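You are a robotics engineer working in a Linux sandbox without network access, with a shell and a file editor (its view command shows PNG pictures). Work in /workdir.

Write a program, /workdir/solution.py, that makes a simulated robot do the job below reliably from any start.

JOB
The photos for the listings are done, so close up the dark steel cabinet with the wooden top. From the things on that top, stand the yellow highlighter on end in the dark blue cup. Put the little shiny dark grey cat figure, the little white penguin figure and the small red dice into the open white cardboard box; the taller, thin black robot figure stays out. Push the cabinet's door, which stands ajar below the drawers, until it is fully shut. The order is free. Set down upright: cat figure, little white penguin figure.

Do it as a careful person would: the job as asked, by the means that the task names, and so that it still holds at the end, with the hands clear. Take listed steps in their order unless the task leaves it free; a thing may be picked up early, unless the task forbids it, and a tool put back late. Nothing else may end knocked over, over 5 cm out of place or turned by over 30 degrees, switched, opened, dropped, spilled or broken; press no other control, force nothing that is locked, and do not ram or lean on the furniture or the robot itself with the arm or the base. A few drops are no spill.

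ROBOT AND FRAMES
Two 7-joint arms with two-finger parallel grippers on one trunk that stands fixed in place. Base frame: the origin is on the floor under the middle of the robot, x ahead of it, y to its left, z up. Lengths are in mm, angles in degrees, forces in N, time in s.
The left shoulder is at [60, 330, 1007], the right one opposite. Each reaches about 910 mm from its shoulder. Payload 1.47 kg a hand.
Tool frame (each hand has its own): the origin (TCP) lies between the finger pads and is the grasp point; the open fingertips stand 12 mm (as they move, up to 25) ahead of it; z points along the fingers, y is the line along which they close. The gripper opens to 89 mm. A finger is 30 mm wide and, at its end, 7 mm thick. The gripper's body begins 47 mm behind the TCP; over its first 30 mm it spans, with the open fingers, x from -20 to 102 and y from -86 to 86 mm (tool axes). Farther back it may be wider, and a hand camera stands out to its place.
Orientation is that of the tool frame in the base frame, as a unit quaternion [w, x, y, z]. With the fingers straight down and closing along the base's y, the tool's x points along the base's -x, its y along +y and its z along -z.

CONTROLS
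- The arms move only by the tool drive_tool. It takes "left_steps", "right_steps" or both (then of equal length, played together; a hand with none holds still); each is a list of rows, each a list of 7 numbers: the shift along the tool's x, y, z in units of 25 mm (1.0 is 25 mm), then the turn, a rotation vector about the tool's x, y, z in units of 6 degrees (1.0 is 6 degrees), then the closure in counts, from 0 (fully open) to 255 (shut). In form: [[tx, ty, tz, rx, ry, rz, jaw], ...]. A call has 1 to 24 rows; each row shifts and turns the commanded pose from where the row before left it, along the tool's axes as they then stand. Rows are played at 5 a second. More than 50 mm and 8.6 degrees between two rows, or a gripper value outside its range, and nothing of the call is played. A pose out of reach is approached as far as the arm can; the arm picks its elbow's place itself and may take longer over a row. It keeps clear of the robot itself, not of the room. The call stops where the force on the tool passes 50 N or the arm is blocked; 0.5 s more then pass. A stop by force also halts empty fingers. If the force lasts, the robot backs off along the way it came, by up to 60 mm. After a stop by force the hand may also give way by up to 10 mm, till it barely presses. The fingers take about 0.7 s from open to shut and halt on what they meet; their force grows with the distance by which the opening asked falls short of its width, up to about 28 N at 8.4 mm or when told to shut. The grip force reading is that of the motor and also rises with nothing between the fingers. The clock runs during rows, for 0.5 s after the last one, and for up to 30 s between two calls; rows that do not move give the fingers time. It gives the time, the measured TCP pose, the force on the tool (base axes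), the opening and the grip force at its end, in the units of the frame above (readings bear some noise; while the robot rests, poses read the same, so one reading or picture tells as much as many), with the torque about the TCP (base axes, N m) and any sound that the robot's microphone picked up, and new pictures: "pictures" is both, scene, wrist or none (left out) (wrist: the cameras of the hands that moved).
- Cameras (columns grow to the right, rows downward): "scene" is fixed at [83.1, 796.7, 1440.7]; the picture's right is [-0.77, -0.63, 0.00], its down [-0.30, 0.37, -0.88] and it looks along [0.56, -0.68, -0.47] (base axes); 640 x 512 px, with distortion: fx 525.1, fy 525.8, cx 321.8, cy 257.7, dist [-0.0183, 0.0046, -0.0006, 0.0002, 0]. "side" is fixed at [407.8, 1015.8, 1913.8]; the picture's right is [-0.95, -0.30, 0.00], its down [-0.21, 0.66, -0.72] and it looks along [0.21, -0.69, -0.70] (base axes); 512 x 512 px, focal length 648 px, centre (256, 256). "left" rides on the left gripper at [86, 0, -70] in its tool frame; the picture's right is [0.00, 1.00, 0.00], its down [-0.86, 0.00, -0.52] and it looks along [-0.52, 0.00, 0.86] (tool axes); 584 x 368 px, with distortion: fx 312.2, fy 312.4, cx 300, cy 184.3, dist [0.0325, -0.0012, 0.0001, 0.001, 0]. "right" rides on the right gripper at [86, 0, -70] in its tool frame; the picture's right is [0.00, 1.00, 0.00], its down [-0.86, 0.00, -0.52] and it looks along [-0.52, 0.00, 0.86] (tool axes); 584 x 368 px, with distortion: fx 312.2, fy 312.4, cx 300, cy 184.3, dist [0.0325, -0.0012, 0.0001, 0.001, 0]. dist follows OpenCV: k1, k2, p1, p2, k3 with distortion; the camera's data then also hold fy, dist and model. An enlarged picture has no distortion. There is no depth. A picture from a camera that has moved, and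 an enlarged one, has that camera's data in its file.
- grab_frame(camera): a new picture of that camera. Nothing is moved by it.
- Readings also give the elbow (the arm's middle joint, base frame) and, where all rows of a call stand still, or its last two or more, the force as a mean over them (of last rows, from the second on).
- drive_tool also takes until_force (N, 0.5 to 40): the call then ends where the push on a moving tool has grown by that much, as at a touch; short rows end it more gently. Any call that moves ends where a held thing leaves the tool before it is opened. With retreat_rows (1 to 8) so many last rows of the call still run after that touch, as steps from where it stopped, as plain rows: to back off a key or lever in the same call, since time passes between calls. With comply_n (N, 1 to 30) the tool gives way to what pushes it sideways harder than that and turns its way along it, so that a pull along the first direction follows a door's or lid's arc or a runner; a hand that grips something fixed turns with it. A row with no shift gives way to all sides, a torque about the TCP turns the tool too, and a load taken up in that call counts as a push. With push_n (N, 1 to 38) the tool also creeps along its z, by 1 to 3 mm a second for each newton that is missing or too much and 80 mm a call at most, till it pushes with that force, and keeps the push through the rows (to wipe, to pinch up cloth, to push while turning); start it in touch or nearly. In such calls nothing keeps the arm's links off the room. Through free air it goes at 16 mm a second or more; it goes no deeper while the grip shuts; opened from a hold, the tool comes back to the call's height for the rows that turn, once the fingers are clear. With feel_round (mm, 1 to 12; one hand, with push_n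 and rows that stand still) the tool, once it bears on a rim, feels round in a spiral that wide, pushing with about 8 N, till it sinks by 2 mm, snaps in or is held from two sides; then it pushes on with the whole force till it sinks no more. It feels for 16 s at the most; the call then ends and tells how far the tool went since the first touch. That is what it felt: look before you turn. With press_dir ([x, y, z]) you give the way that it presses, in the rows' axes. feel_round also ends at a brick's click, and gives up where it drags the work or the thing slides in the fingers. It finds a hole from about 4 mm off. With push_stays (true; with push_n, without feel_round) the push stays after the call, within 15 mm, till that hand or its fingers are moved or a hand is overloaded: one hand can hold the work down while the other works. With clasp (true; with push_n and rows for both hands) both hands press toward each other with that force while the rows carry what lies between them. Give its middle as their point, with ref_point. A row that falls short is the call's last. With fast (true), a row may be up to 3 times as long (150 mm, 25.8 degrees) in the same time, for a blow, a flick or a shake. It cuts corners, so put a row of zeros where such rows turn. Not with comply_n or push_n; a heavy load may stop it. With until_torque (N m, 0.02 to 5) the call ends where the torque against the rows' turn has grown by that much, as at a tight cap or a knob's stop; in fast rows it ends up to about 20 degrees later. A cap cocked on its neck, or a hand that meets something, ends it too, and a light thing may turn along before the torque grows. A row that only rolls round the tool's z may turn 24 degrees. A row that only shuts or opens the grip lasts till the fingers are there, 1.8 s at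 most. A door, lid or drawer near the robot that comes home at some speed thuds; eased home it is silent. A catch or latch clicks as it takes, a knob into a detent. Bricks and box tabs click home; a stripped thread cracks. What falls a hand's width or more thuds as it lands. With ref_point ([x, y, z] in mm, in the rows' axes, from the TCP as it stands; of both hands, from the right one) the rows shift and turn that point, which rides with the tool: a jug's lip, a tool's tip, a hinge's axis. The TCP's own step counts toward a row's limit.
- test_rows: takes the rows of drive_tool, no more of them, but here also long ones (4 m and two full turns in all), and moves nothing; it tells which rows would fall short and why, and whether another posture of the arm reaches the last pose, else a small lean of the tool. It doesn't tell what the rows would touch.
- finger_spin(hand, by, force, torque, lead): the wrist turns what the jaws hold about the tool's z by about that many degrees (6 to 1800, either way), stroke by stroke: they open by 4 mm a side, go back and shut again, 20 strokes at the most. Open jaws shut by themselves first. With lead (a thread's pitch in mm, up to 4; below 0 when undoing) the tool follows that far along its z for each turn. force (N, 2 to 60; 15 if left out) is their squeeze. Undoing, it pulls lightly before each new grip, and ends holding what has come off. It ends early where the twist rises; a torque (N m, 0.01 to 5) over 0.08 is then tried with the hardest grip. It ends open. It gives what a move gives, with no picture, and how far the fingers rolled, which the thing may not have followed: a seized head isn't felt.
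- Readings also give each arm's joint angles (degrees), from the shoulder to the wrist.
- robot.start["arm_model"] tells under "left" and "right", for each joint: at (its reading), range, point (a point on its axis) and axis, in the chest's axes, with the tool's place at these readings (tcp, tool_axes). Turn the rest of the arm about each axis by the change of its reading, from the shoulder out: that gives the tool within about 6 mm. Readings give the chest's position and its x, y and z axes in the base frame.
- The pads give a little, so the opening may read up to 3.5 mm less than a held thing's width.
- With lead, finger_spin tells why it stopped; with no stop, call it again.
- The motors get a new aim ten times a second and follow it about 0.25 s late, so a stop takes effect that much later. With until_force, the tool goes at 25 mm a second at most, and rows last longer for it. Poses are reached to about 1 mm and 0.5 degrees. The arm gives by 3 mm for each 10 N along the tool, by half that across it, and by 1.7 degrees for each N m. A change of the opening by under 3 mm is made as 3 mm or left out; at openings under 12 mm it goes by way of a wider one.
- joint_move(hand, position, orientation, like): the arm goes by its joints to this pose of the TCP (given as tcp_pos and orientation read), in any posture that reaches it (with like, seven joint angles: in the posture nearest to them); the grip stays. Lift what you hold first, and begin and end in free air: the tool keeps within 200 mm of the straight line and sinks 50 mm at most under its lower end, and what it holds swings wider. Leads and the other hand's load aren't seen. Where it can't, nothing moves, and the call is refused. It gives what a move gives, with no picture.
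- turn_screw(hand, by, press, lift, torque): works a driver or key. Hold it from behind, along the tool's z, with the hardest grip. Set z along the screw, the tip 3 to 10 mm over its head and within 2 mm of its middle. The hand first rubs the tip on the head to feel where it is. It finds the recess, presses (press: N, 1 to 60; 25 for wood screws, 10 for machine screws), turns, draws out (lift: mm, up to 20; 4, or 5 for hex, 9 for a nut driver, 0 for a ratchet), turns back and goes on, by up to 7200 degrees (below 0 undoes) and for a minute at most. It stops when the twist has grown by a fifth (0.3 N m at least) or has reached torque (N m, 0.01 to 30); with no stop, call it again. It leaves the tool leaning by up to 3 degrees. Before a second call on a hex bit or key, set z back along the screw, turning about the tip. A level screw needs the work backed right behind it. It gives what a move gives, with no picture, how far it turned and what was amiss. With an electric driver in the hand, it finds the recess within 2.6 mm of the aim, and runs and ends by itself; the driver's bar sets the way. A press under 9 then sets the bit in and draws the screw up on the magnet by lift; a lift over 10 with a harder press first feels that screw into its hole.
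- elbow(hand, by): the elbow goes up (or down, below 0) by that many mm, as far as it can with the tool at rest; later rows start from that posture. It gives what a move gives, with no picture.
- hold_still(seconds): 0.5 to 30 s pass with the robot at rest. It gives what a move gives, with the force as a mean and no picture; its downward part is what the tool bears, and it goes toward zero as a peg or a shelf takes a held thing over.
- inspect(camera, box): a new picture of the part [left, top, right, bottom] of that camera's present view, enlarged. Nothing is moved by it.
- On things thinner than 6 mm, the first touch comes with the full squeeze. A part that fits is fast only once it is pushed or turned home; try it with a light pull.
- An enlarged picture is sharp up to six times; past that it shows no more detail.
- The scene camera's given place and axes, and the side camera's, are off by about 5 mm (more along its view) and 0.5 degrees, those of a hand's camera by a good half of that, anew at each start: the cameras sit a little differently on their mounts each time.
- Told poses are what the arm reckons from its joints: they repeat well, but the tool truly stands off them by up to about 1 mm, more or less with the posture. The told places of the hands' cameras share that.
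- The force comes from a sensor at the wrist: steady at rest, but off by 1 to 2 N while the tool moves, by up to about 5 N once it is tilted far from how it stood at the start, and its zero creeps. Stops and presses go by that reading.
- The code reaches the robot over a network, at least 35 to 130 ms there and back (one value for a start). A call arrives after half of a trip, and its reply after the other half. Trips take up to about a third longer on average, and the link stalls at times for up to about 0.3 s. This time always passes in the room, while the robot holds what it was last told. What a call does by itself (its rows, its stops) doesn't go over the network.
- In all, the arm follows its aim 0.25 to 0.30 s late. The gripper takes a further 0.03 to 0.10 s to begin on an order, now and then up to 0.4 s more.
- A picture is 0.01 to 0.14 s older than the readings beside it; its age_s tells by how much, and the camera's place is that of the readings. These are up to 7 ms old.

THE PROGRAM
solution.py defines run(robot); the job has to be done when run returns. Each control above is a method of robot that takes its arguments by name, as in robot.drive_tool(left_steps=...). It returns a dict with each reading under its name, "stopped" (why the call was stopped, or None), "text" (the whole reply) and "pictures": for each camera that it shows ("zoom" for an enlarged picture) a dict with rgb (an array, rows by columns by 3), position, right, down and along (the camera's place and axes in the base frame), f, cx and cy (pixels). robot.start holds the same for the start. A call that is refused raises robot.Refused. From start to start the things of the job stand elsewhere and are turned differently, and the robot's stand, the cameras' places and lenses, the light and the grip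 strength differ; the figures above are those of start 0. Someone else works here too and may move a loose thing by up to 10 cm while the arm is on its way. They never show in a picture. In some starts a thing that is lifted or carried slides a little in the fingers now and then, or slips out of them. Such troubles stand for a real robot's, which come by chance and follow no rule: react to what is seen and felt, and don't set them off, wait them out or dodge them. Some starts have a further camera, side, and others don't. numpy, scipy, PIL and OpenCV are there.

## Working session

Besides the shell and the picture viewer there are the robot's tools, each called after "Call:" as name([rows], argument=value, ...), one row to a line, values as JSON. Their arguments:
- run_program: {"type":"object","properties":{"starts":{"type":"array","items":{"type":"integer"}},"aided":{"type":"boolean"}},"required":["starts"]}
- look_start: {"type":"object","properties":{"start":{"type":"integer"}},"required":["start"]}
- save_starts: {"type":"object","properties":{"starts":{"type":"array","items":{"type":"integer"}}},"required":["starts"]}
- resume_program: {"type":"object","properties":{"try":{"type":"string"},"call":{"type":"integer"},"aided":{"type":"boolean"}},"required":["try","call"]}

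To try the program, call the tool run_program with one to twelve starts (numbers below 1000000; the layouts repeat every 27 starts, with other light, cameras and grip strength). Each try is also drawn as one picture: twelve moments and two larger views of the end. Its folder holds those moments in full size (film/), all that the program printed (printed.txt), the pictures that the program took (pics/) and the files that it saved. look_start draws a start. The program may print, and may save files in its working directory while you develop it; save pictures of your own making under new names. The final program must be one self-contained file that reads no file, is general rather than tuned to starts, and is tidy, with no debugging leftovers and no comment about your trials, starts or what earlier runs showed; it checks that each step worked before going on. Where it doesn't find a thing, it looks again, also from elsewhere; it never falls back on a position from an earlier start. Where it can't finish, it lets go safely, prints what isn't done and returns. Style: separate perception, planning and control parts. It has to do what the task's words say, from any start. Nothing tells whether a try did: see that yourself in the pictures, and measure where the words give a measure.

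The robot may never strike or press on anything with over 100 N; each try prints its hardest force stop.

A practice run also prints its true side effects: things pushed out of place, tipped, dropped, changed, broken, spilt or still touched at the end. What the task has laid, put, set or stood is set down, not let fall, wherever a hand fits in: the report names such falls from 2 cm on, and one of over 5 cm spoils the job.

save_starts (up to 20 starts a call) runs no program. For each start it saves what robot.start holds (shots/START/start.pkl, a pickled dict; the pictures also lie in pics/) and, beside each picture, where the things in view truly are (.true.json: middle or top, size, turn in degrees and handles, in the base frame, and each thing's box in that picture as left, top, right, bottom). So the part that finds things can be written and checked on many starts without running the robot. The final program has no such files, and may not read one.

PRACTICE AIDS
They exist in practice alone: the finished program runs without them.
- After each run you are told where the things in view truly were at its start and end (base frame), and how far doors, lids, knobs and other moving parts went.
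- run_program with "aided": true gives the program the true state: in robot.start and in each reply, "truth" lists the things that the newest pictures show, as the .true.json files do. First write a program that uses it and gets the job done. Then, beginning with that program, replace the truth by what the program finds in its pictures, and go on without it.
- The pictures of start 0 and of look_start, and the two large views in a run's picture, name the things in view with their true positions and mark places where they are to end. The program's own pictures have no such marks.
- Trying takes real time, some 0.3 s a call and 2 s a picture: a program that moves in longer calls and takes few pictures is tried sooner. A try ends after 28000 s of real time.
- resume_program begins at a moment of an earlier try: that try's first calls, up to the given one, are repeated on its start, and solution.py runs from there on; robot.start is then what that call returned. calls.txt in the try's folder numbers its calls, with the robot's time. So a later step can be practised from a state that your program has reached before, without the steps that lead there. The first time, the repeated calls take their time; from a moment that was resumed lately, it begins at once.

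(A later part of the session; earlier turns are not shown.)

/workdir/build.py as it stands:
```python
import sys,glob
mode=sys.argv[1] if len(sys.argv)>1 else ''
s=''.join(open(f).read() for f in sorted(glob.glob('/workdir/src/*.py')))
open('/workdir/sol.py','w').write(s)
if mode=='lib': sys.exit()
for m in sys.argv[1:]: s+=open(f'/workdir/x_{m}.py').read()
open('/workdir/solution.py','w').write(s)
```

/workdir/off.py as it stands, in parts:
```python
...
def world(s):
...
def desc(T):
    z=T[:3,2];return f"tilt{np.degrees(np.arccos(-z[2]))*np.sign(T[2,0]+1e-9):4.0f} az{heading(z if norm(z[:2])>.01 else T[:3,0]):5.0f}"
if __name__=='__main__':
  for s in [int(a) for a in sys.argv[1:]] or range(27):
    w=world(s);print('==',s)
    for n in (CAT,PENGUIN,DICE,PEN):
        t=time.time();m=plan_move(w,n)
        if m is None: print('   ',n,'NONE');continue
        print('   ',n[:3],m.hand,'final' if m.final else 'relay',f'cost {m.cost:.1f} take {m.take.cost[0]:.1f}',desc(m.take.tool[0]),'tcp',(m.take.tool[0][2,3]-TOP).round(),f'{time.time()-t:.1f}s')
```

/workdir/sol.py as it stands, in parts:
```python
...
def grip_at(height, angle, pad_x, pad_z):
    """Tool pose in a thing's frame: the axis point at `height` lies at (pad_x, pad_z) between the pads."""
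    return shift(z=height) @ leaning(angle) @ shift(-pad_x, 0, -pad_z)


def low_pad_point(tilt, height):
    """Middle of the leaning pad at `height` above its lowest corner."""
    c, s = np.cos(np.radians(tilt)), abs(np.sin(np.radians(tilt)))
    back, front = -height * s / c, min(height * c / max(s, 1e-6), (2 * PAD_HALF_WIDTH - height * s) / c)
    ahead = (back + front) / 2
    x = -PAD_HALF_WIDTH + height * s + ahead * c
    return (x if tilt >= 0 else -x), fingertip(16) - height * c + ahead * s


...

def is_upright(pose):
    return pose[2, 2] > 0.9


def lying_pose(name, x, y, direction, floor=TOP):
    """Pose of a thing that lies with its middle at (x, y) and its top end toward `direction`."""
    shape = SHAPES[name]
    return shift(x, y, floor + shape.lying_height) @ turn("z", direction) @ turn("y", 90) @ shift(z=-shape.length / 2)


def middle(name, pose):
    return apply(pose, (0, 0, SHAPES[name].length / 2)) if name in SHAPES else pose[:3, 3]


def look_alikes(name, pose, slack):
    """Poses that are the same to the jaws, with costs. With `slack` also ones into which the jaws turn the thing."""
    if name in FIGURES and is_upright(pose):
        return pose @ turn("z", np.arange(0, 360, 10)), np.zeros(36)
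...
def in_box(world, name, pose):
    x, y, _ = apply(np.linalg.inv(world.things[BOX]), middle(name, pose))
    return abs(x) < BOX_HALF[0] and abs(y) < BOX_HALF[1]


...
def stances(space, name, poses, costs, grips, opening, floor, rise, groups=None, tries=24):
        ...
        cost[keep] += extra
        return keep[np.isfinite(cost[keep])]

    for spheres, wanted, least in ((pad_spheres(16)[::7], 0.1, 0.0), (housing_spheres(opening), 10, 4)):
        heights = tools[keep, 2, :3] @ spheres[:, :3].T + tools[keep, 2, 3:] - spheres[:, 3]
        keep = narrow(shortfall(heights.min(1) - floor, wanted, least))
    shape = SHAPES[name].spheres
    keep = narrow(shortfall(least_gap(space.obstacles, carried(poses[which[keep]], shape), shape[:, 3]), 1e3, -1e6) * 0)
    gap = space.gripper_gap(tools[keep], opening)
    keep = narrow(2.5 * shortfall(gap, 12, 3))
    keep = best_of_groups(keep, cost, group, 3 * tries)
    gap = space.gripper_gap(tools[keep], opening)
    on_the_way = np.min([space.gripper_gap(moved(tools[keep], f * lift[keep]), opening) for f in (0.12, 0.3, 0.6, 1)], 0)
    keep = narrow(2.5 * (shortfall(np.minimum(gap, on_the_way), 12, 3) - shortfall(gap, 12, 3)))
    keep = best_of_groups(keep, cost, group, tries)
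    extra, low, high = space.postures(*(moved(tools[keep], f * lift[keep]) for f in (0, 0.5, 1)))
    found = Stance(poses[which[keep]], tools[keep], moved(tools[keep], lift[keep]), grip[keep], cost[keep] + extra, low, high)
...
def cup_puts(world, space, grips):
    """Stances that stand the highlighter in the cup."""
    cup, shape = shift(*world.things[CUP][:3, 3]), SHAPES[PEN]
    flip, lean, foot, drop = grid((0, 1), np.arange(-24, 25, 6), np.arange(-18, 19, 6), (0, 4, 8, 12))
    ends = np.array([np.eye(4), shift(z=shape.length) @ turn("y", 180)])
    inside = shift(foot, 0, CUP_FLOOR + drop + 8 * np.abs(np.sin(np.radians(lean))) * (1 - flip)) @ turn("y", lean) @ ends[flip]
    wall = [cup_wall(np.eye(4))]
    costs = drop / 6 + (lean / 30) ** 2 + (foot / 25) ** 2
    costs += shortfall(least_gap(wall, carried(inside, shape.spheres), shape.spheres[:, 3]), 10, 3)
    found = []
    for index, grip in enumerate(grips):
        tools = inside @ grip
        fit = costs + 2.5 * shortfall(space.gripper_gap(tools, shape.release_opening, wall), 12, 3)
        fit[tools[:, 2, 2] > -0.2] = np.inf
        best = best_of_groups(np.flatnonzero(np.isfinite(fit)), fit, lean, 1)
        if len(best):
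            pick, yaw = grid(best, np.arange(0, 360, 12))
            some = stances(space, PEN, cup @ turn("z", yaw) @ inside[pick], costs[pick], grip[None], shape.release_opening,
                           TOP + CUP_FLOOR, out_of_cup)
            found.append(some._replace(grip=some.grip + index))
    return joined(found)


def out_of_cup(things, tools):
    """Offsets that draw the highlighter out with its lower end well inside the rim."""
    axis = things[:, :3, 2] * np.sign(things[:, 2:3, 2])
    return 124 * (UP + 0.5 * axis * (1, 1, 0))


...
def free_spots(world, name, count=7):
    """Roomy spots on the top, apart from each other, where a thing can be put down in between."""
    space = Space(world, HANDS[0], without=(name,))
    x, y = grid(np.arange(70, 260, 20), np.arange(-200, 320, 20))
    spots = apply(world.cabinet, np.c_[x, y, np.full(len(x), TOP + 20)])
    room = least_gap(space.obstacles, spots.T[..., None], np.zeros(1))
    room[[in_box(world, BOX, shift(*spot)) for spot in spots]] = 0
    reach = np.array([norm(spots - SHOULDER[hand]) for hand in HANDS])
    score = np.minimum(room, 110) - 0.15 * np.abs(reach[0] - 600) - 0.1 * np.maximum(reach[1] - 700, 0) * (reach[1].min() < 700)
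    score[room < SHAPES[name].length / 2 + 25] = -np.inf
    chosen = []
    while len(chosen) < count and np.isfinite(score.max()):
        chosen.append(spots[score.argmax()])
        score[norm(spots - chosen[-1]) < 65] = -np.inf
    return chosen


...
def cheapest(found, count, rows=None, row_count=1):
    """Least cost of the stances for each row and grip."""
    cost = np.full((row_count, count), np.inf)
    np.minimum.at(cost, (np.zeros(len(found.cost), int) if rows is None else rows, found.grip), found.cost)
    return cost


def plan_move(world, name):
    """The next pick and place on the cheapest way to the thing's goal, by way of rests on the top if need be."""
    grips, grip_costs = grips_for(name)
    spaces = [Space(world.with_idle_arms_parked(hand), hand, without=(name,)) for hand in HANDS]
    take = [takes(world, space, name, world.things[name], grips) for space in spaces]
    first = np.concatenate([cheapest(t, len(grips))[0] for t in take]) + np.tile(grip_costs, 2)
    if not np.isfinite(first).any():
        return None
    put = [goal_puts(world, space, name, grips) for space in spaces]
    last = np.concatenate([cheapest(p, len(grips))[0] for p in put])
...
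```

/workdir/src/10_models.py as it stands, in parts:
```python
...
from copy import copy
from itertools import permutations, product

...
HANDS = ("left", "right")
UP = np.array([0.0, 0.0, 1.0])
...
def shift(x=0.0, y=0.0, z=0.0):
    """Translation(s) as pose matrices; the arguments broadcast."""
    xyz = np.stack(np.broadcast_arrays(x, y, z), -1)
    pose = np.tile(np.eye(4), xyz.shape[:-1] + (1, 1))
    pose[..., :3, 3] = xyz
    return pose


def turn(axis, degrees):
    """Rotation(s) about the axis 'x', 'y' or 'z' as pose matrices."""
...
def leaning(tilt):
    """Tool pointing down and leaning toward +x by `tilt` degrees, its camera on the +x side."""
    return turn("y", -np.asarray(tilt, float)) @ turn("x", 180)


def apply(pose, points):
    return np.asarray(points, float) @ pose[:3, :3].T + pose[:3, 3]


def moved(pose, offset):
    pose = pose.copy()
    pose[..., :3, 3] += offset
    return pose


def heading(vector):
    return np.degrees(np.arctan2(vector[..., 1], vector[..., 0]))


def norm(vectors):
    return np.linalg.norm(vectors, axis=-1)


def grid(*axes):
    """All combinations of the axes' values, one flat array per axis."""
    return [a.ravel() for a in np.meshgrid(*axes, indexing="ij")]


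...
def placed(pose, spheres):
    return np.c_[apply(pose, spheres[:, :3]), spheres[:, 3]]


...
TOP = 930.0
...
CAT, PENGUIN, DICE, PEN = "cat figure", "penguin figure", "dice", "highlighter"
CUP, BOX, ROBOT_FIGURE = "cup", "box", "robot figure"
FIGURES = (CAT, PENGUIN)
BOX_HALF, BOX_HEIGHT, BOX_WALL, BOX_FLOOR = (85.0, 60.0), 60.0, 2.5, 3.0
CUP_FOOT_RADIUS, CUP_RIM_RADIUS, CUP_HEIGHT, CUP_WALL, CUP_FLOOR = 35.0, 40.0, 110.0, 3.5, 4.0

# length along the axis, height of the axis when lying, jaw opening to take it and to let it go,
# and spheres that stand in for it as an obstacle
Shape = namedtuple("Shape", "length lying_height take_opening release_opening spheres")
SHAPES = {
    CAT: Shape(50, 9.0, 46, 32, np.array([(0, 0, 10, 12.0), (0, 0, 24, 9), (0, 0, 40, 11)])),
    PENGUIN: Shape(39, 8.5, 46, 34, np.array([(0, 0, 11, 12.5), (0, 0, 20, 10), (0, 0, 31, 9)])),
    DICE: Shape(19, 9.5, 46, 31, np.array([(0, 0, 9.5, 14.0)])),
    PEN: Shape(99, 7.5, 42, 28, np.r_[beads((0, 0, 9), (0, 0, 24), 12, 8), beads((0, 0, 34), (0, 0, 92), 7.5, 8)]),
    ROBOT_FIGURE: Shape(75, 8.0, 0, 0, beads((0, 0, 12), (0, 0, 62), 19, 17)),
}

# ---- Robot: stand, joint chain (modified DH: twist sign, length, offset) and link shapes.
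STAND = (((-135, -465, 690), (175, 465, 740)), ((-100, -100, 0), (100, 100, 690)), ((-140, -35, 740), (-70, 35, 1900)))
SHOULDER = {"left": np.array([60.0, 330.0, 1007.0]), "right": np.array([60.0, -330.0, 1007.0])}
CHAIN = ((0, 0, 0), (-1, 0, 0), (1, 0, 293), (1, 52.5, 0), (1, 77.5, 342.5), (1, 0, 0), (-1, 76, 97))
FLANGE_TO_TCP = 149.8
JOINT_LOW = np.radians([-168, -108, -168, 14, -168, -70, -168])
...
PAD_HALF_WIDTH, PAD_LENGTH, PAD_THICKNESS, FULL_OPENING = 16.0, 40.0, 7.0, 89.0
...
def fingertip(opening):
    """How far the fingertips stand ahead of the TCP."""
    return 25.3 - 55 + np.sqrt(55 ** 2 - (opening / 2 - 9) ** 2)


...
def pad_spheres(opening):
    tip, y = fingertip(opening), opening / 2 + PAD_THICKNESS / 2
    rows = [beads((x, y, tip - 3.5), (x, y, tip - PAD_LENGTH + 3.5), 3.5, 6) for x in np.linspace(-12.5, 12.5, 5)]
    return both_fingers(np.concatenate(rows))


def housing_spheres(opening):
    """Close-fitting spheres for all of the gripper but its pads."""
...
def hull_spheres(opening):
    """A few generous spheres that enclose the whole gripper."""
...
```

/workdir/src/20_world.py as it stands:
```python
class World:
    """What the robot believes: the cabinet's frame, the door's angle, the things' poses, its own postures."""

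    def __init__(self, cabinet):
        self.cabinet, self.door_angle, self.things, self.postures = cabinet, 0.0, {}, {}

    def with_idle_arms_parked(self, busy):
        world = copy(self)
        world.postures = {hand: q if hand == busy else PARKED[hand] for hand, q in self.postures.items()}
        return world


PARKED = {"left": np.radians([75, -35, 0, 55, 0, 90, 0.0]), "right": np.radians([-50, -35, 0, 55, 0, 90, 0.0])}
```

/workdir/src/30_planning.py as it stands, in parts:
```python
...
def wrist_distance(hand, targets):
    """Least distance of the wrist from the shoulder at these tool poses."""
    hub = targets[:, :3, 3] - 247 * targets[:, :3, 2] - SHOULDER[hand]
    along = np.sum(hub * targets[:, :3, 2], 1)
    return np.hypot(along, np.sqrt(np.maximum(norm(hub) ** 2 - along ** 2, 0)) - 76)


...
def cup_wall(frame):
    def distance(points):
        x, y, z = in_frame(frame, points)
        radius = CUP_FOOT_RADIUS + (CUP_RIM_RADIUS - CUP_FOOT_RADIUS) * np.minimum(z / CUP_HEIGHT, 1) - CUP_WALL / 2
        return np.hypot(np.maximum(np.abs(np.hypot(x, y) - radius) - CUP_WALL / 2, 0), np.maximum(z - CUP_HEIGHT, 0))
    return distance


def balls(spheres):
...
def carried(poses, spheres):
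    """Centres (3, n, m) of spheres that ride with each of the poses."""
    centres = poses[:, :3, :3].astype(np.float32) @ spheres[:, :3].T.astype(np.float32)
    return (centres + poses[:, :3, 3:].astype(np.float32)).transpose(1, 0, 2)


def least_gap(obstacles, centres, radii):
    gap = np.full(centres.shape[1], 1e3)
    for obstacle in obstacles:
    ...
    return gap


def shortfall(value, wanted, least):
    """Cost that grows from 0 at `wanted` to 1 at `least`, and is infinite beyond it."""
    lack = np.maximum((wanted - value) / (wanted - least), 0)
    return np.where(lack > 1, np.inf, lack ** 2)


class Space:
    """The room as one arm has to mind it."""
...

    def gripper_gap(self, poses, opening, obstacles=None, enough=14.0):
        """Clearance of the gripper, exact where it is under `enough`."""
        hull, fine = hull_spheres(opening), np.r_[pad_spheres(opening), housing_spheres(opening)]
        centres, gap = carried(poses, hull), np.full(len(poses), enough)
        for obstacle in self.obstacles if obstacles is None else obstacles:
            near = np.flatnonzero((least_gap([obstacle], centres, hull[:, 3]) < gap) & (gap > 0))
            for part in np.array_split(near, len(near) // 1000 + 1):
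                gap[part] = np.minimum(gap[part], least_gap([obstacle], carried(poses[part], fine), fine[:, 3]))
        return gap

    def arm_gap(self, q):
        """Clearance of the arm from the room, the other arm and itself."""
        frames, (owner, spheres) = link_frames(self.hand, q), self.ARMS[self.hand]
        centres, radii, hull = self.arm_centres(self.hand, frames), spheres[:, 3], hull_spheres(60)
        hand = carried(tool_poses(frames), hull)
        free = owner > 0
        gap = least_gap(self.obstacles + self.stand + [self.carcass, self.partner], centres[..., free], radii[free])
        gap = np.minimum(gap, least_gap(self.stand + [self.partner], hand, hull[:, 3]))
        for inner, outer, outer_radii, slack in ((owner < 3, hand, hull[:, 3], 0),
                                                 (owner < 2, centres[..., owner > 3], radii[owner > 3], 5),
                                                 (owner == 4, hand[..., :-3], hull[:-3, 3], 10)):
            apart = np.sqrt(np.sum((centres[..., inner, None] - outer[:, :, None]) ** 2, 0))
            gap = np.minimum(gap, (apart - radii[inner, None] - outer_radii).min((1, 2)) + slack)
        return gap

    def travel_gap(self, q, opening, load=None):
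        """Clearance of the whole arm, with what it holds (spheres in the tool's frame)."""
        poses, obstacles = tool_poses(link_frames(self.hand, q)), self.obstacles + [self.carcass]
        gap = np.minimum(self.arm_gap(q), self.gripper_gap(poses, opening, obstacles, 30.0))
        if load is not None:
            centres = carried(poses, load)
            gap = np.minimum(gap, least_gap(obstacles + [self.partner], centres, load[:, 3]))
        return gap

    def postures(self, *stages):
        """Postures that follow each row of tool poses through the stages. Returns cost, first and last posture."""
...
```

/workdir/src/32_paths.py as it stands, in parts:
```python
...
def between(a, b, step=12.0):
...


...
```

```bash
cd /workdir && cat > src/34_grasps.py <<'EOF'
# ---- Grips and set-downs.

# Ways to hold a thing: the tool's pose in its frame, the height of the pinched point on its axis, a cost.
Grips = namedtuple("Grips", "tool height cost")
# Ways to stand at a thing: its pose, the tool's poses from there up into free air, the index of the grip,
# the jaws' opening, a cost, and the arm's postures below and above.
Stances = namedtuple("Stances", "thing way grip opening cost low high")
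Move = namedtuple("Move", "name hand grip takes rest cost")
WAY_STEPS = np.array([0, 0.12, 0.3, 0.6, 1])
RELAY_COST = 3.0


def select(rows, index):
    return type(rows)(*(field[index] for field in rows))


def ranked(*parts):
    """The feasible stances of all parts, the cheapest first."""
    every = Stances(*map(np.concatenate, zip(*parts)))
    return select(every, np.argsort(every.cost)[:np.isfinite(every.cost).sum()])


def grip_at(height, angle, pad_x, pad_z):
    """Tool pose in a thing's frame: the axis point at `height` lies at (pad_x, pad_z) between the pads."""
    return shift(z=height) @ leaning(angle) @ shift(-pad_x, 0, -pad_z)


def low_pad_point(tilt, height):
    """Middle of the leaning pad at `height` above its lowest corner."""
    c, s = np.cos(np.radians(tilt)), abs(np.sin(np.radians(tilt)))
    back, front = -height * s / c, min(height * c / max(s, 1e-6), (2 * PAD_HALF_WIDTH - height * s) / c)
    ahead = (back + front) / 2
    x = -PAD_HALF_WIDTH + height * s + ahead * c
    return (x if tilt >= 0 else -x), fingertip(16) - height * c + ahead * s


def grips_for(name):
    shape, grips, tilts = SHAPES[name], [], (0, 15, 25, 35, 45, 55)
    if name == DICE:
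        grips = [(grip_at(9.5, tilt, *low_pad_point(tilt, 8.0)), 9.5, 0.4 * (tilt / 45) ** 2) for tilt in tilts]
    for tilt, (rank, height) in product(tilts, enumerate(shape.standing_holds)):
        tool = grip_at(height, tilt, -8 * min(1, tilt / 25), fingertip(16) - 8)
        grips.append((tool, height, 0.33 * rank + 0.4 * (tilt / 45) ** 2))
    for height, tilt, side in product(shape.lying_holds, (-38, -20, 0, 20, 35, 48, 60), (-90, 90)):
        tool = grip_at(height, tilt + side, *low_pad_point(tilt, shape.lying_height - 1.0))
        grips.append((tool, height, 0.0 if name == PEN else 2.0))
    return Grips(*map(np.array, zip(*grips)))


def look_alikes(name, pose):
    """Poses of a resting thing that are all the same to the jaws."""
    if name in FIGURES and is_upright(pose):
        return pose @ turn("z", np.arange(0, 360, 10))
    return pose @ turn("z", np.arange(0, 360, 90 if name == DICE else 180))


def ways_up(hand, name, things, tools, lift):
    """Tool poses that rise by `lift`; near the end of the arm's reach they swing back about the thing's foot."""
    ends = np.einsum("nij,ej->nei", things[:, :3], [(0, 0, 0, 1), (0, 0, SHAPES[name].length, 1)])
    foot = np.where(np.abs(things[:, 2:3, 2]) > 0.5, ends[np.arange(len(ends)), ends[..., 2].argmin(1)], ends.mean(1))
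    outward = heading(foot - SHOULDER[hand])
    frame = shift(*foot.T) @ turn("z", outward)
    local = turn("z", -outward) @ moved(tools, -foot)
    swing = np.clip(0.25 * (wrist_distance(hand, moved(tools, lift)) - 600), 0, 25)
    return np.stack([moved(frame @ turn("y", -swing * f ** 2) @ local, f * lift) for f in WAY_STEPS], 1)


def stances(space, name, things, grip, cost, grips, opening, floor, lift, group=0, tries=24):
    """The best few stances for each grip and group, out of the thing's candidate poses with the given grips."""
    tools, cost = things @ grips.tool[grip], cost.astype(float)
    reach, group = wrist_distance(space.hand, tools), grip + len(grips.cost) * np.broadcast_to(group, grip.shape)
    cost += 1.5 * shortfall(-reach, -590, -MOST_WRIST_DISTANCE) + shortfall(reach, 280, 170)
    keep = np.flatnonzero(np.isfinite(cost) & (tools[:, 2, 2] < -0.2))

    def narrowed(extra):
        cost[keep] += extra
        return keep[np.isfinite(cost[keep])]

    for spheres, wanted, least in ((pad_spheres(16)[::7], 0.1, 0.0), (housing_spheres(opening), 10, 4)):
        heights = tools[keep, 2, :3] @ spheres[:, :3].T + tools[keep, 2, 3:] - spheres[:, 3]
        keep = narrowed(shortfall(heights.min(1) - floor, wanted, least))
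    keep = narrowed(2.5 * shortfall(space.gripper_gap(tools[keep], opening), 12, 3))
    keep = best_of_groups(keep, cost, group, 3 * tries)
    way = ways_up(space.hand, name, things[keep], tools[keep], lift(things[keep], tools[keep]))
    gaps = space.gripper_gap(way.reshape(-1, 4, 4), opening).reshape(-1, len(WAY_STEPS))
    total = cost[keep] - 2.5 * shortfall(gaps[:, 0], 12, 3) + 2.5 * shortfall(gaps.min(1), 12, 3)
    spheres, held = SHAPES[name].spheres, way @ np.linalg.inv(grips.tool[grip[keep]])[:, None]
    room = least_gap(space.obstacles, carried(held.reshape(-1, 4, 4), spheres), spheres[:, 3]).reshape(gaps.shape)
    total += shortfall(room.min(1) - np.minimum(room[:, 0], 8), 0, -4)
    best = best_of_groups(np.flatnonzero(np.isfinite(total)), total, group[keep], tries)
    extra, low, high = space.postures(way[best, 0], way[best, -2], way[best, -1])
    chosen = keep[best]
    return ranked(Stances(things[chosen], way[best], grip[chosen], np.full(len(best), opening), total[best] + extra, low, high))


def best_of_groups(index, cost, group, count):
    index = index[np.lexsort((cost[index], group[index]))]
    rank = np.arange(len(index)) - np.searchsorted(group[index], group[index])
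    return index[rank < count]


def straight_up(_, tools):
    """Offsets that lift the tools, drawing leaning ones back a little."""
    return 74 * (UP - 0.3 * tools[:, :3, 2] * (1, 1, 0))


def out_of_cup(things, _):
    """Offsets that draw the highlighter out with its lower end well inside the rim."""
    axis = things[:, :3, 2] * np.sign(things[:, 2:3, 2])
    return 124 * (UP + 0.4 * axis * (1, 1, 0))


def takes(world, space, name, grips):
    """Stances that pick the thing up. Jaws that close askew on a lying thing turn it about the pinched point."""
    pose, alike = world.things[name], look_alikes(name, world.things[name])
    boxed = world.in_box(middle(name, pose))
    opening, floor, found = SHAPES[name].take_opening - 6 * boxed, TOP + BOX_FLOOR * boxed, []
    choices = [((0,), opening)] if len(alike) > 4 else [((-24, -12, 0, 12, 24), opening), ((-56, -45, -34, 34, 45, 56), opening + 20)]
    for angles, width in choices:
        which, grip, askew = grid(np.arange(len(alike)), np.arange(len(grips.cost)), angles)
        pinched = pose[:3, 3] + grips.height[grip, None] * pose[:3, 2]
        things = shift(*pinched.T) @ turn("z", askew) @ moved(alike[which], -pinched)
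        spheres = SHAPES[name].spheres
        room = least_gap(space.obstacles, carried(things, spheres), spheres[:, 3])
        cost = np.where(askew == 0, 0, (np.abs(askew) / 22) ** 1.5 + shortfall(room, 10, 2))
        found.append(stances(space, name, things, grip, cost, grips, width, floor, straight_up))
    return ranked(*found)


def box_puts(world, space, name, grips):
    """Stances that set the thing down in the box, a few for each part of its floor."""
    box, spheres = world.things[BOX], SHAPES[name].spheres
    spots = np.c_[tuple(grid(np.arange(-60, 61, 10), np.arange(-36, 37, 9), [0]))]
    spot, yaw, drop = grid(np.arange(len(spots)), np.arange(0, 360, 12), (0, 5, 10) if name == DICE else (0,))
    x, y, _ = apply(box, spots[spot]).T
    things = shift(x, y, TOP + BOX_FLOOR + drop) @ turn("z", yaw + heading(box[:3, 0]))
    cost = drop / 6 + 2 * shortfall(least_gap(space.obstacles, carried(things, spheres), spheres[:, 3]), 16, 6)
    part = np.unique(np.floor(spots / (20, 18, 1)), axis=0, return_inverse=True)[1].ravel()
    which, grip = grid(np.flatnonzero(np.isfinite(cost)), np.flatnonzero(np.isfinite(grips.cost)))
    return stances(space, name, things[which], grip, cost[which], grips, SHAPES[name].release_opening, TOP + BOX_FLOOR,
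                   straight_up, part[spot[which]], tries=2)


def cup_puts(world, space, grips):
    """Stances that stand the highlighter in the cup, on either end."""
    shape, wall = SHAPES[PEN], [cup_wall(np.eye(4))]
    flip, lean, foot, drop = grid((0, 1), np.arange(-24, 25, 6), np.arange(-18, 19, 6), (0, 4, 8, 12))
    ends = np.array([np.eye(4), shift(z=shape.length) @ turn("y", 180)])
    rim_of_cap = 8 * np.abs(np.sin(np.radians(lean))) * (1 - flip)
    inside = shift(foot, 0, CUP_FLOOR + drop + rim_of_cap) @ turn("y", lean) @ ends[flip]
    cost = drop / 6 + (lean / 30) ** 2 + (foot / 25) ** 2
    cost += shortfall(least_gap(wall, carried(inside, shape.spheres), shape.spheres[:, 3]), 10, 3)
    which, grip = grid(np.flatnonzero(np.isfinite(cost)), np.flatnonzero(np.isfinite(grips.cost)))
    tools = inside[which] @ grips.tool[grip]
    fit = cost[which] + 2.5 * shortfall(space.gripper_gap(tools, shape.release_opening, wall), 12, 3)
    best = best_of_groups(np.flatnonzero(np.isfinite(fit)), fit, 100 * grip + lean[which], 1)
    pick, yaw = grid(best, np.arange(0, 360, 12))
    things = shift(*world.things[CUP][:3, 3]) @ turn("z", yaw) @ inside[which[pick]]
    return stances(space, PEN, things, grip[pick], cost[which[pick]], grips, shape.release_opening, TOP + CUP_FLOOR, out_of_cup)


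def goal_puts(world, space, name, grips):
    return cup_puts(world, space, grips) if name == PEN else box_puts(world, space, name, grips)


def free_spots(world, name, count=7):
    """Roomy spots on the top, apart from each other, where a thing can be put down in between."""
    x, y = grid(np.arange(70, 260, 20), np.arange(-200, 320, 20))
    spots = apply(world.cabinet, np.c_[x, y, np.full(len(x), TOP + 20)])
    room = least_gap(Space(world, HANDS[0], without=(name,)).obstacles, spots.T[..., None], np.zeros(1))
    left, right = (norm(spots - SHOULDER[hand]) for hand in HANDS)
    score = np.minimum(room, 110) - 0.15 * np.abs(left - 600) - 0.1 * np.maximum(right - 700, 0) * (right.min() < 700)
    score[(room < SHAPES[name].length / 2 + 25) | world.in_box(spots)] = -np.inf
    chosen = []
    while len(chosen) < count and np.isfinite(score.max()):
        chosen.append(spots[score.argmax()])
        score[norm(spots - chosen[-1]) < 65] = -np.inf
    return chosen


def resting_poses(world, name, lying):
    """Poses on free spots of the top: upright ones and, if asked for, lying ones."""
    poses = []
    for x, y, _ in free_spots(world, name):
        if name != PEN:
            poses += [shift(x, y, TOP) @ turn("z", yaw) for yaw in ((0, 30, 60) if name == DICE else (0,))]
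        if lying:
            poses += [lying_pose(name, x, y, direction) for direction in range(0, 360, 30)]
    return poses


def top_puts(space, name, rests, grips):
    """Stances at the resting poses, and the index of each one's pose."""
    alike = [look_alikes(name, pose) for pose in rests]
    things, owner = np.concatenate(alike), np.repeat(np.arange(len(rests)), [len(poses) for poses in alike])
    which, grip = grid(np.arange(len(things)), np.flatnonzero(np.isfinite(grips.cost)))
    found = stances(space, name, things[which], grip, np.zeros(len(grip)), grips, SHAPES[name].take_opening, TOP,
                    straight_up, owner[which], tries=2)
    index = {pose.tobytes(): i for pose, i in zip(things, owner)}
    return found, np.array([index[pose.tobytes()] for pose in found.thing], int)


def cheapest(found, grips, rows=0, row_count=1):
    """Least cost of the stances for each row and grip."""
    cost = np.full((row_count, len(grips.cost)), np.inf)
    np.minimum.at(cost, (rows, found.grip), found.cost)
    return cost


def plan_move(world, name):
    """The next pick and place on the cheapest way to the thing's goal, by way of rests on the top if need be."""
    grips = grips_for(name)
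    grip_costs = np.tile(grips.cost, len(HANDS))
    spaces = [Space(world.with_idle_arm_parked(hand), hand, without=(name,)) for hand in HANDS]
    take = [takes(world, space, name, grips) for space in spaces]
    first = np.concatenate([cheapest(found, grips)[0] for found in take]) + grip_costs
    direct = np.concatenate([cheapest(goal_puts(world, space, name, grips), grips)[0] for space in spaces])
    onward, relayed = direct, None
    rests = resting_poses(world, name, lying=not is_upright(world.things[name]))
    if rests and (first + direct).min() > first.min() + RELAY_COST + direct.min():
        puts = [top_puts(space, name, rests, grips) for space in spaces]
        at_rest = np.concatenate([cheapest(found, grips, rows, len(rests)) for found, rows in puts], 1)
        for _ in range(2):
            relayed = at_rest + RELAY_COST + (at_rest + grip_costs + onward).min(1, keepdims=True)
            onward = np.minimum(direct, relayed.min(0))
    best = (first + onward).argmin()
    if not np.isfinite(first[best] + onward[best]):
        return None
    side, grip = divmod(best, len(grips.cost))
    rest = rests[relayed[:, best].argmin()] if onward[best] < direct[best] else None
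    return Move(name, HANDS[side], grips.tool[grip], select(take[side], take[side].grip == grip), rest, first[best] + onward[best])


def hindrance(name, poses, later):
    """What it costs each of the later stances if the thing stands at each of the poses."""
    spheres, way = SHAPES[name].spheres, later.way.reshape(-1, 4, 4)
    costs = []
    for pose in poses:
        gaps = gripper_gap(way, later.opening[0], [balls(placed(pose, spheres))]).reshape(len(later.cost), -1)
        apart = norm((later.thing[:, :3, 3] - pose[:3, 3])[:, :2])
        costs.append(2.5 * shortfall(gaps.min(1), 12, 3) + 2 * shortfall(apart, 42, 32))
    return np.minimum(costs, 12)


def later_puts(world, name, count=40):
    """The best stances for a thing that goes into the box later on."""
    grips, found = grips_for(name), []
    for hand in HANDS:
        some = box_puts(world, Space(world.with_idle_arm_parked(hand), hand, without=(name,)), name, grips)
        found.append(some._replace(cost=some.cost + grips.cost[some.grip]))
    found = ranked(*found)
    spot = np.unique(np.round(found.thing[:, :2, 3] / 15), axis=0, return_inverse=True)[1].ravel()
    return select(found, np.sort(best_of_groups(np.arange(len(spot)), found.cost, spot, 2))[:count])


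def plan_puts(world, move, grip, waiting):
    """Stances that set the held thing down, the best first. In the box they leave room for the things that wait."""
    space, name = Space(world, move.hand, without=(move.name,)), move.name
    grips = Grips(grip[None], np.zeros(1), np.zeros(1))
    if move.rest is not None:
        return top_puts(space, name, [move.rest], grips)[0]
    found = goal_puts(world, space, name, grips)
    if name == PEN or not len(found.cost):
        return found
    later = [(other, later_puts(world, other)) for other in waiting if other not in (name, PEN)]
    later = [(other, puts) for other, puts in later if len(puts.cost)]
    future = [puts.cost + hindrance(name, found.thing, puts) for _, puts in later]
    if len(later) == 2:
        (second, second_puts), (_, third_puts) = later
        future = [future[0] + (future[1][:, None] + hindrance(second, second_puts.thing, third_puts)).min(2)]
    return ranked(found._replace(cost=found.cost + sum(cost.min(1) for cost in future)))


EOF
python3 - <<'EOF'
import re
p='src/10_models.py';s=open(p).read()
s=s.replace('''# length along the axis, height of the axis when lying, jaw opening to take it and to let it go,
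# and spheres that stand in for it as an obstacle
Shape = namedtuple("Shape", "length lying_height take_opening release_opening spheres")''','''# Length along the axis, height of the axis when lying, jaw opening to take it and to let it go, heights on
# the axis where it is pinched when standing and when lying, and spheres that stand in for it as an obstacle.
Shape = namedtuple("Shape", "length lying_height take_opening release_opening standing_holds lying_holds spheres")''')
s=s.replace("Shape(50, 9.0, 46, 32, ","Shape(50, 9.0, 46, 32, (15, 22, 30, 36), (37,),\n               ")
s=s.replace("Shape(39, 8.5, 46, 34, ","Shape(39, 8.5, 46, 34, (15, 20, 25, 30), (31,),\n                   ")
s=s.replace("Shape(19, 9.5, 46, 31, ","Shape(19, 9.5, 46, 31, (), (), ")
s=s.replace("Shape(99, 7.5, 42, 28, ","Shape(99, 7.5, 42, 28, (), (14, 45, 78),\n               ")
s=s.replace("Shape(75, 8.0, 0, 0, ","Shape(75, 8.0, 0, 0, (), (), ")
s=s.replace("FLANGE_TO_TCP = 149.8","FLANGE_TO_TCP, MOST_WRIST_DISTANCE = 149.8, 643.0")
s=s.replace('''
# ---- Robot: stand''','''

def is_upright(pose):
    return pose[2, 2] > 0.9


def lying_pose(name, x, y, direction, floor=TOP):
    """Pose of a thing that lies with its middle at (x, y) and its top end toward `direction`."""
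    shape = SHAPES[name]
    return shift(x, y, floor + shape.lying_height) @ turn("z", direction) @ turn("y", 90) @ shift(z=-shape.length / 2)


def middle(name, pose):
    return apply(pose, (0, 0, SHAPES[name].length / 2)) if name in SHAPES else pose[:3, 3]


# ---- Robot: stand''')
s=s.replace("from itertools import permutations, product","from itertools import product")
open(p,'w').write(s)
p='src/20_world.py';s=open(p).read()
s=s.replace("with_idle_arms_parked","with_idle_arm_parked").replace('''    def with_idle''','''    def in_box(self, points):
        """Whether the points lie over the box's floor."""
        return np.all(np.abs(apply(np.linalg.inv(self.things[BOX]), points)[..., :2]) < BOX_HALF, -1)

    def with_idle''')
open(p,'w').write(s)
p='src/30_planning.py';s=open(p).read()
a=s.index('    def gripper_gap(self');b=s.index('    def arm_gap')
s=s[:a]+s[b:]
s=s.replace('''def shortfall(''','''def gripper_gap(poses, opening, obstacles, enough=14.0):
    """Clearance of the gripper, exact where it is under `enough`."""
    hull, fine = hull_spheres(opening), np.r_[pad_spheres(opening), housing_spheres(opening)]
    centres, gap = carried(poses, hull), np.full(len(poses), enough)
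    for obstacle in obstacles:
        near = np.flatnonzero((least_gap([obstacle], centres, hull[:, 3]) < gap) & (gap > 0))
        for part in np.array_split(near, len(near) // 1000 + 1):
            gap[part] = np.minimum(gap[part], least_gap([obstacle], carried(poses[part], fine), fine[:, 3]))
    return gap


def shortfall(''').replace("self.gripper_gap(poses, opening, obstacles, 30.0)","gripper_gap(poses, opening, obstacles, 30.0)")
open(p,'w').write(s)
p='src/34_grasps.py';s=open(p).read()
s=s.replace("space.gripper_gap(tools[keep], opening)","gripper_gap(tools[keep], opening, space.obstacles)").replace("space.gripper_gap(way.reshape(-1, 4, 4), opening)","gripper_gap(way.reshape(-1, 4, 4), opening, space.obstacles)").replace("space.gripper_gap(tools, shape","gripper_gap(tools, shape").replace("np.flatnonzero(np.isfinite(grips.cost))","np.arange(len(grips.cost))")
open(p,'w').write(s)
s=open('off.py').read()
s=s[:s.index("if __name__")]+'''if __name__=='__main__':
  for s in [int(a) for a in sys.argv[1:]] or range(27):
    w=world(s);todo=[PEN,DICE,PENGUIN,CAT];out=[];t=time.time()
    for it in range(8):
        if not todo: break
        n=todo[0];m=plan_move(w,n)
        if m is None: out.append(n[:3]+' NONE');todo.pop(0);continue
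        w=w.with_idle_arm_parked(m.hand)
        p=plan_puts(w,m,m.grip,todo)
        if not len(p.cost): out.append(n[:3]+' NOPUT');todo.pop(0);continue
        out.append(f"{n[:3]} {m.hand[0]}{'' if m.rest is None else '*'} {m.cost:.1f}/{m.takes.cost[0]:.1f} t{desc(m.takes.way[0,0])[4:8].strip()},{desc(p.way[0,0])[4:8].strip()}")
        w.things[n]=p.thing[0]
        if m.rest is None: todo.pop(0)
    print(s,' | '.join(out),f'{time.time()-t:.0f}s',flush=True)
'''
open('off.py','w').write(s)
EOF
python3 build.py lib; export OMP_NUM_THREADS=1 OPENBLAS_NUM_THREADS=1; (python3 off.py $(seq 0 13) > /tmp/a.txt 2>&1 &  python3 off.py $(seq 14 26) > /tmp/b.txt 2>&1; wait); cat /tmp/a.txt /tmp/b.txt
```

```text
0 hig l 2.1/0.0 t60,-12 | dic l 4.0/0.1 t35,35 | pen l 2.6/0.0 t45,45 | cat l 4.3/0.0 t45,45 2s
1 hig l 2.5/0.4 t60,-18 | dic l 4.7/0.0 t45,45 | pen NONE | cat l 5.5/0.0 t55,55 2s
2 hig l 4.2/0.1 t48,-24 | dic l 0.0/0.0 t0,0 | pen l 0.0/0.0 t0,0 | cat l 0.0/0.0 t0,0 7s
Traceback (most recent call last):
  File "/workdir/off.py", line 18, in <module>
    w=world(s);todo=[PEN,DICE,PENGUIN,CAT];out=[];t=time.time()
  File "/workdir/off.py", line 9, in world
    t=th.get(k) or th[{'pen cup':'brush cup','open white box':'open box'}[k]];c=t.get('centre',t.get('top'))
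                   ~~^^^^^^^^^^^^^^^^^^^^^^^^^^^^^^^^^^^^^^^^^^^^^^^^^^^^^^^^
KeyError: 'brush cup'
14 hig l 2.1/0.0 t60,-12 | dic l 5.8/0.9 t45,45 | pen l 4.1/0.0 t35,35 | cat l 5.6/1.4 t55,55 3s
15 hig r 3.7/0.0 t60,-24 | dic r 0.5/0.1 t35,35 | pen r 0.8/0.0 t35,35 | cat r 1.4/0.0 t35,35 4s
16 hig l 4.9/2.4 t60,-18 | dic l 0.5/0.4 t15,15 | pen l 0.0/0.0 t0,0 | cat l 0.0/0.0 t0,0 6s
17 hig l 6.2/4.1 t60,-18 | dic l 6.3/0.4 t45,45 | pen l 4.4/0.0 t45,45 | cat l 4.1/0.0 t35,35 2s
18 hig l 2.5/0.0 t60,-18 | dic l 3.6/0.0 t45,45 | pen l 2.8/0.1 t45,45 | cat l 1.9/0.0 t45,45 2s
19 hig l 3.6/0.0 t60,-24 | dic l 3.9/0.0 t45,45 | pen l 3.9/0.0 t35,35 | cat l 3.8/0.0 t55,55 2s
20 hig l 4.6/0.5 t48,-24 | dic l 0.0/0.0 t0,0 | pen l 0.2/0.1 t25,25 | cat l 0.0/0.0 t0,0 7s
21 hig l 2.5/0.4 t60,-12 | dic r* 9.6/0.0 t45,45 | dic l 6.2/0.0 t45,45 | pen NONE | cat l 2.8/0.0 t45,45 3s
22 hig l 2.5/0.0 t60,-18 | dic l 4.7/0.0 t45,45 | pen NONE | cat l 3.8/0.1 t55,55 2s
23 hig l 4.8/0.7 t48,-24 | dic l 0.0/0.0 t0,0 | pen l 0.0/0.0 t0,0 | cat l 0.0/0.0 t0,0 8s
24 hig NONE | dic l 1.3/0.0 t35,35 | pen l 2.2/0.3 t45,45 | cat l 1.1/0.0 t35,35 2s
25 hig l 4.6/2.1 t60,-18 | dic l 0.1/0.0 t25,25 | pen l 0.0/0.0 t0,0 | cat l 0.0/0.0 t15,15 7s
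26 hig l 2.1/0.0 t60,-18 | dic l 0.1/0.0 t15,15 | pen l 2.1/0.7 t45,45 | cat l 0.5/0.0 t35,35 4s
```

```bash
cd /workdir && python3 - <<'EOF'
s=open('off.py').read()
s=s.replace("t=th.get(k) or th[{'pen cup':'brush cup','open white box':'open box'}[k]];","t=th.get(k) or th.get({'pen cup':'brush cup','open white box':'open box'}[k]) or dict(top=[260,640,0],yaw=0);")
open('off.py','w').write(s)
EOF
cat > t8.py <<'EOF'
from off import *
import sol
for s in (1,21,22,14,17):
    w=world(s);box=w.things[BOX]
    print('==',s,'shoulder in box frame',apply(np.linalg.inv(box),SHOULDER['left']))
    for n in (DICE,PENGUIN,CAT):
        sp=Space(w.with_idle_arm_parked('left'),'left',without=(n,));g=grips_for(n);p=box_puts(w,sp,n,g)
        xy=apply(np.linalg.inv(box),p.thing[:,:3,3]).round().astype(int)
        seen={}
        for a,c,gi,way in zip(xy,p.cost,p.grip,p.way):
            seen.setdefault(tuple(map(int,a)),f"{c:.1f}/t{desc(way[0])[4:8].strip()}")
        print(' ',n[:3],' '.join(f"{k[0]},{k[1]},{k[2]}:{v}" for k,v in list(seen.items())[:9]))
EOF
python3 t8.py
```

```text
== 1 shoulder in box frame [ 884. -133.   77.]
  dic 30,0,13:4.3/t45
  pen 30,0,3:1.3/t45 30,-9,3:1.8/t45 30,18,3:2.4/t45 0,9,3:2.4/t55 10,0,3:2.5/t55 40,-9,3:2.7/t45 40,0,3:2.9/t45 40,9,3:3.0/t45 10,-9,3:4.9/t55
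  cat 20,0,3:1.1/t55 30,-9,3:1.2/t45 20,18,3:1.2/t55 40,-9,3:1.2/t45 30,0,3:1.2/t45 40,0,3:1.3/t45 30,9,3:1.3/t45 20,9,3:1.3/t55 40,-18,3:1.4/t45
== 21 shoulder in box frame [ 791.1 -385.2   77. ]
  dic 20,9,13:5.8/t45 20,18,13:5.9/t45
  pen 30,-9,3:1.9/t45 20,9,3:2.1/t45 20,18,3:2.5/t45 40,-9,3:2.9/t45 30,18,3:2.9/t45 40,0,3:3.1/t45 40,9,3:3.3/t45 10,-9,3:4.0/t45 10,0,3:5.2/t45
  cat 30,0,3:1.2/t45 30,-9,3:1.2/t45 40,-9,3:1.4/t45 40,-18,3:1.4/t45 30,18,3:1.5/t45 40,0,3:1.6/t45 40,9,3:1.9/t45 20,9,3:2.1/t45 10,-9,3:2.3/t45
== 22 shoulder in box frame [-588.3  637.8   77. ]
  dic -20,-9,13:4.3/t45 -10,-9,13:4.6/t45 -20,0,13:4.7/t45 0,0,13:5.6/t45
  pen -20,0,3:1.1/t45 -20,-9,3:1.1/t45 0,0,3:1.8/t45 -30,0,3:1.9/t45 -30,-9,3:2.1/t45 -10,-9,3:2.1/t45 -20,-18,3:3.6/t55 -20,-27,3:3.8/t55 -10,-18,3:4.4/t55
  cat -20,-9,3:0.6/t55 -30,0,3:0.7/t45 -20,0,3:0.7/t45 -30,-9,3:1.0/t45 0,-9,3:1.2/t55 0,0,3:1.4/t45 10,0,3:1.8/t55 10,-9,3:1.8/t55 20,0,3:2.1/t55
== 14 shoulder in box frame [695.9 489.9  77. ]
  dic 30,-9,8:3.1/t35 30,-9,13:3.2/t35 30,0,13:3.4/t35 20,0,13:3.4/t35 10,0,13:4.5/t45 20,-9,13:4.8/t45 40,9,13:4.8/t35 40,0,13:5.0/t35 40,-9,13:5.3/t35
  pen 20,0,3:0.7/t45 10,0,3:0.9/t45 20,-9,3:1.0/t45 30,0,3:1.0/t35 30,-9,3:1.3/t35 10,-9,3:1.3/t45 40,9,3:1.5/t35 40,0,3:1.7/t35 -10,-9,3:1.9/t45
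  cat 20,0,3:0.4/t45 20,-9,3:0.5/t55 10,0,3:0.6/t45 10,-9,3:0.6/t55 30,0,3:0.8/t45 30,9,3:0.9/t35 30,-9,3:0.9/t45 40,9,3:1.0/t45 -10,-9,3:1.1/t55
== 17 shoulder in box frame [-255.2  826.6   77. ]
  dic -10,0,13:5.5/t45 0,0,13:5.7/t45 -20,-9,13:5.8/t45 -10,-9,13:5.8/t45 10,0,13:5.9/t45 -20,0,13:5.9/t45 20,0,13:6.0/t45 -30,0,13:6.3/t45
  pen -20,0,3:1.6/t45 0,0,3:2.0/t45 -20,-9,3:2.0/t45 -30,0,3:2.4/t45 -30,-9,3:2.8/t45 -10,0,3:2.9/t45 20,9,3:3.0/t45 30,9,3:3.1/t45 -10,-9,3:3.2/t45
  cat -30,0,3:1.0/t45 -30,9,3:1.2/t45 -20,9,3:1.3/t45 -30,-9,3:1.4/t45 -10,9,3:1.5/t45 0,9,3:1.6/t45 -20,-9,3:1.6/t45 -20,0,3:1.6/t45 20,9,3:1.8/t45
```

```bash
cd /workdir && cat > t8.py <<'EOF'
from off import *
w=world(24);rng=np.random.default_rng(0)
pose=w.things[PEN];print(pose[:3,3],pose[:3,2])
for hand in HANDS:
  sp=Space(w.with_idle_arm_parked(hand),hand,without=(PEN,))
  for a in (0,12,24,34,45,56):
    op=max(30*np.tan(np.radians(a))+15/np.cos(np.radians(a))+9,26)
    rows=[(h,t,sd,sg,ro) for h in range(8,90,6) for t in range(20,75,4) for sd in(-90,90) for sg in(-1,1) for ro in (0,180)]
    T=[]
    for h,t,sd,sg,ro in rows:
        g=grip_at(h,t+sd,*low_pad_point(t,6.5));p=pose[:3,3]+h*pose[:3,2]
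        T.append(shift(*p)@turn('z',sg*a)@moved(pose@turn('z',ro),-p)@g)
    T=np.array(T);r=wrist_distance(hand,T);ok=(r<641)&(T[:,2,2]<-.2)
    hs=housing_spheres(op);ok&=(T[:,2,:3]@hs[:,:3].T+T[:,2,3:]-hs[:,3]).min(1)>TOP+3
    i=np.flatnonzero(ok)
    if len(i):
        g=gripper_gap(T[i],op,sp.obstacles);b=i[g.argmax()];print(hand,a,round(op),len(i),g.max().round(1),rows[b],r[b].round())
EOF
python3 t8.py
```

```text
[843.1  16.5 937.5] [0. 1. 0.]
left 24 39 54 -1.5 (32, 56, -90, 1, 180) 640.0
left 34 47 94 -0.2 (50, 56, -90, 1, 180) 612.0
left 45 60 117 -0.6 (68, 56, -90, 1, 180) 588.0
left 56 80 156 -0.3 (86, 60, -90, 1, 180) 563.0
right 24 39 8 -29.3 (32, 68, 90, -1, 0) 640.0
right 34 47 45 -1.2 (26, 60, 90, -1, 0) 628.0
right 45 60 68 -2.0 (8, 68, 90, -1, 0) 598.0
right 56 80 78 -13.1 (8, 68, 90, -1, 0) 593.0
```

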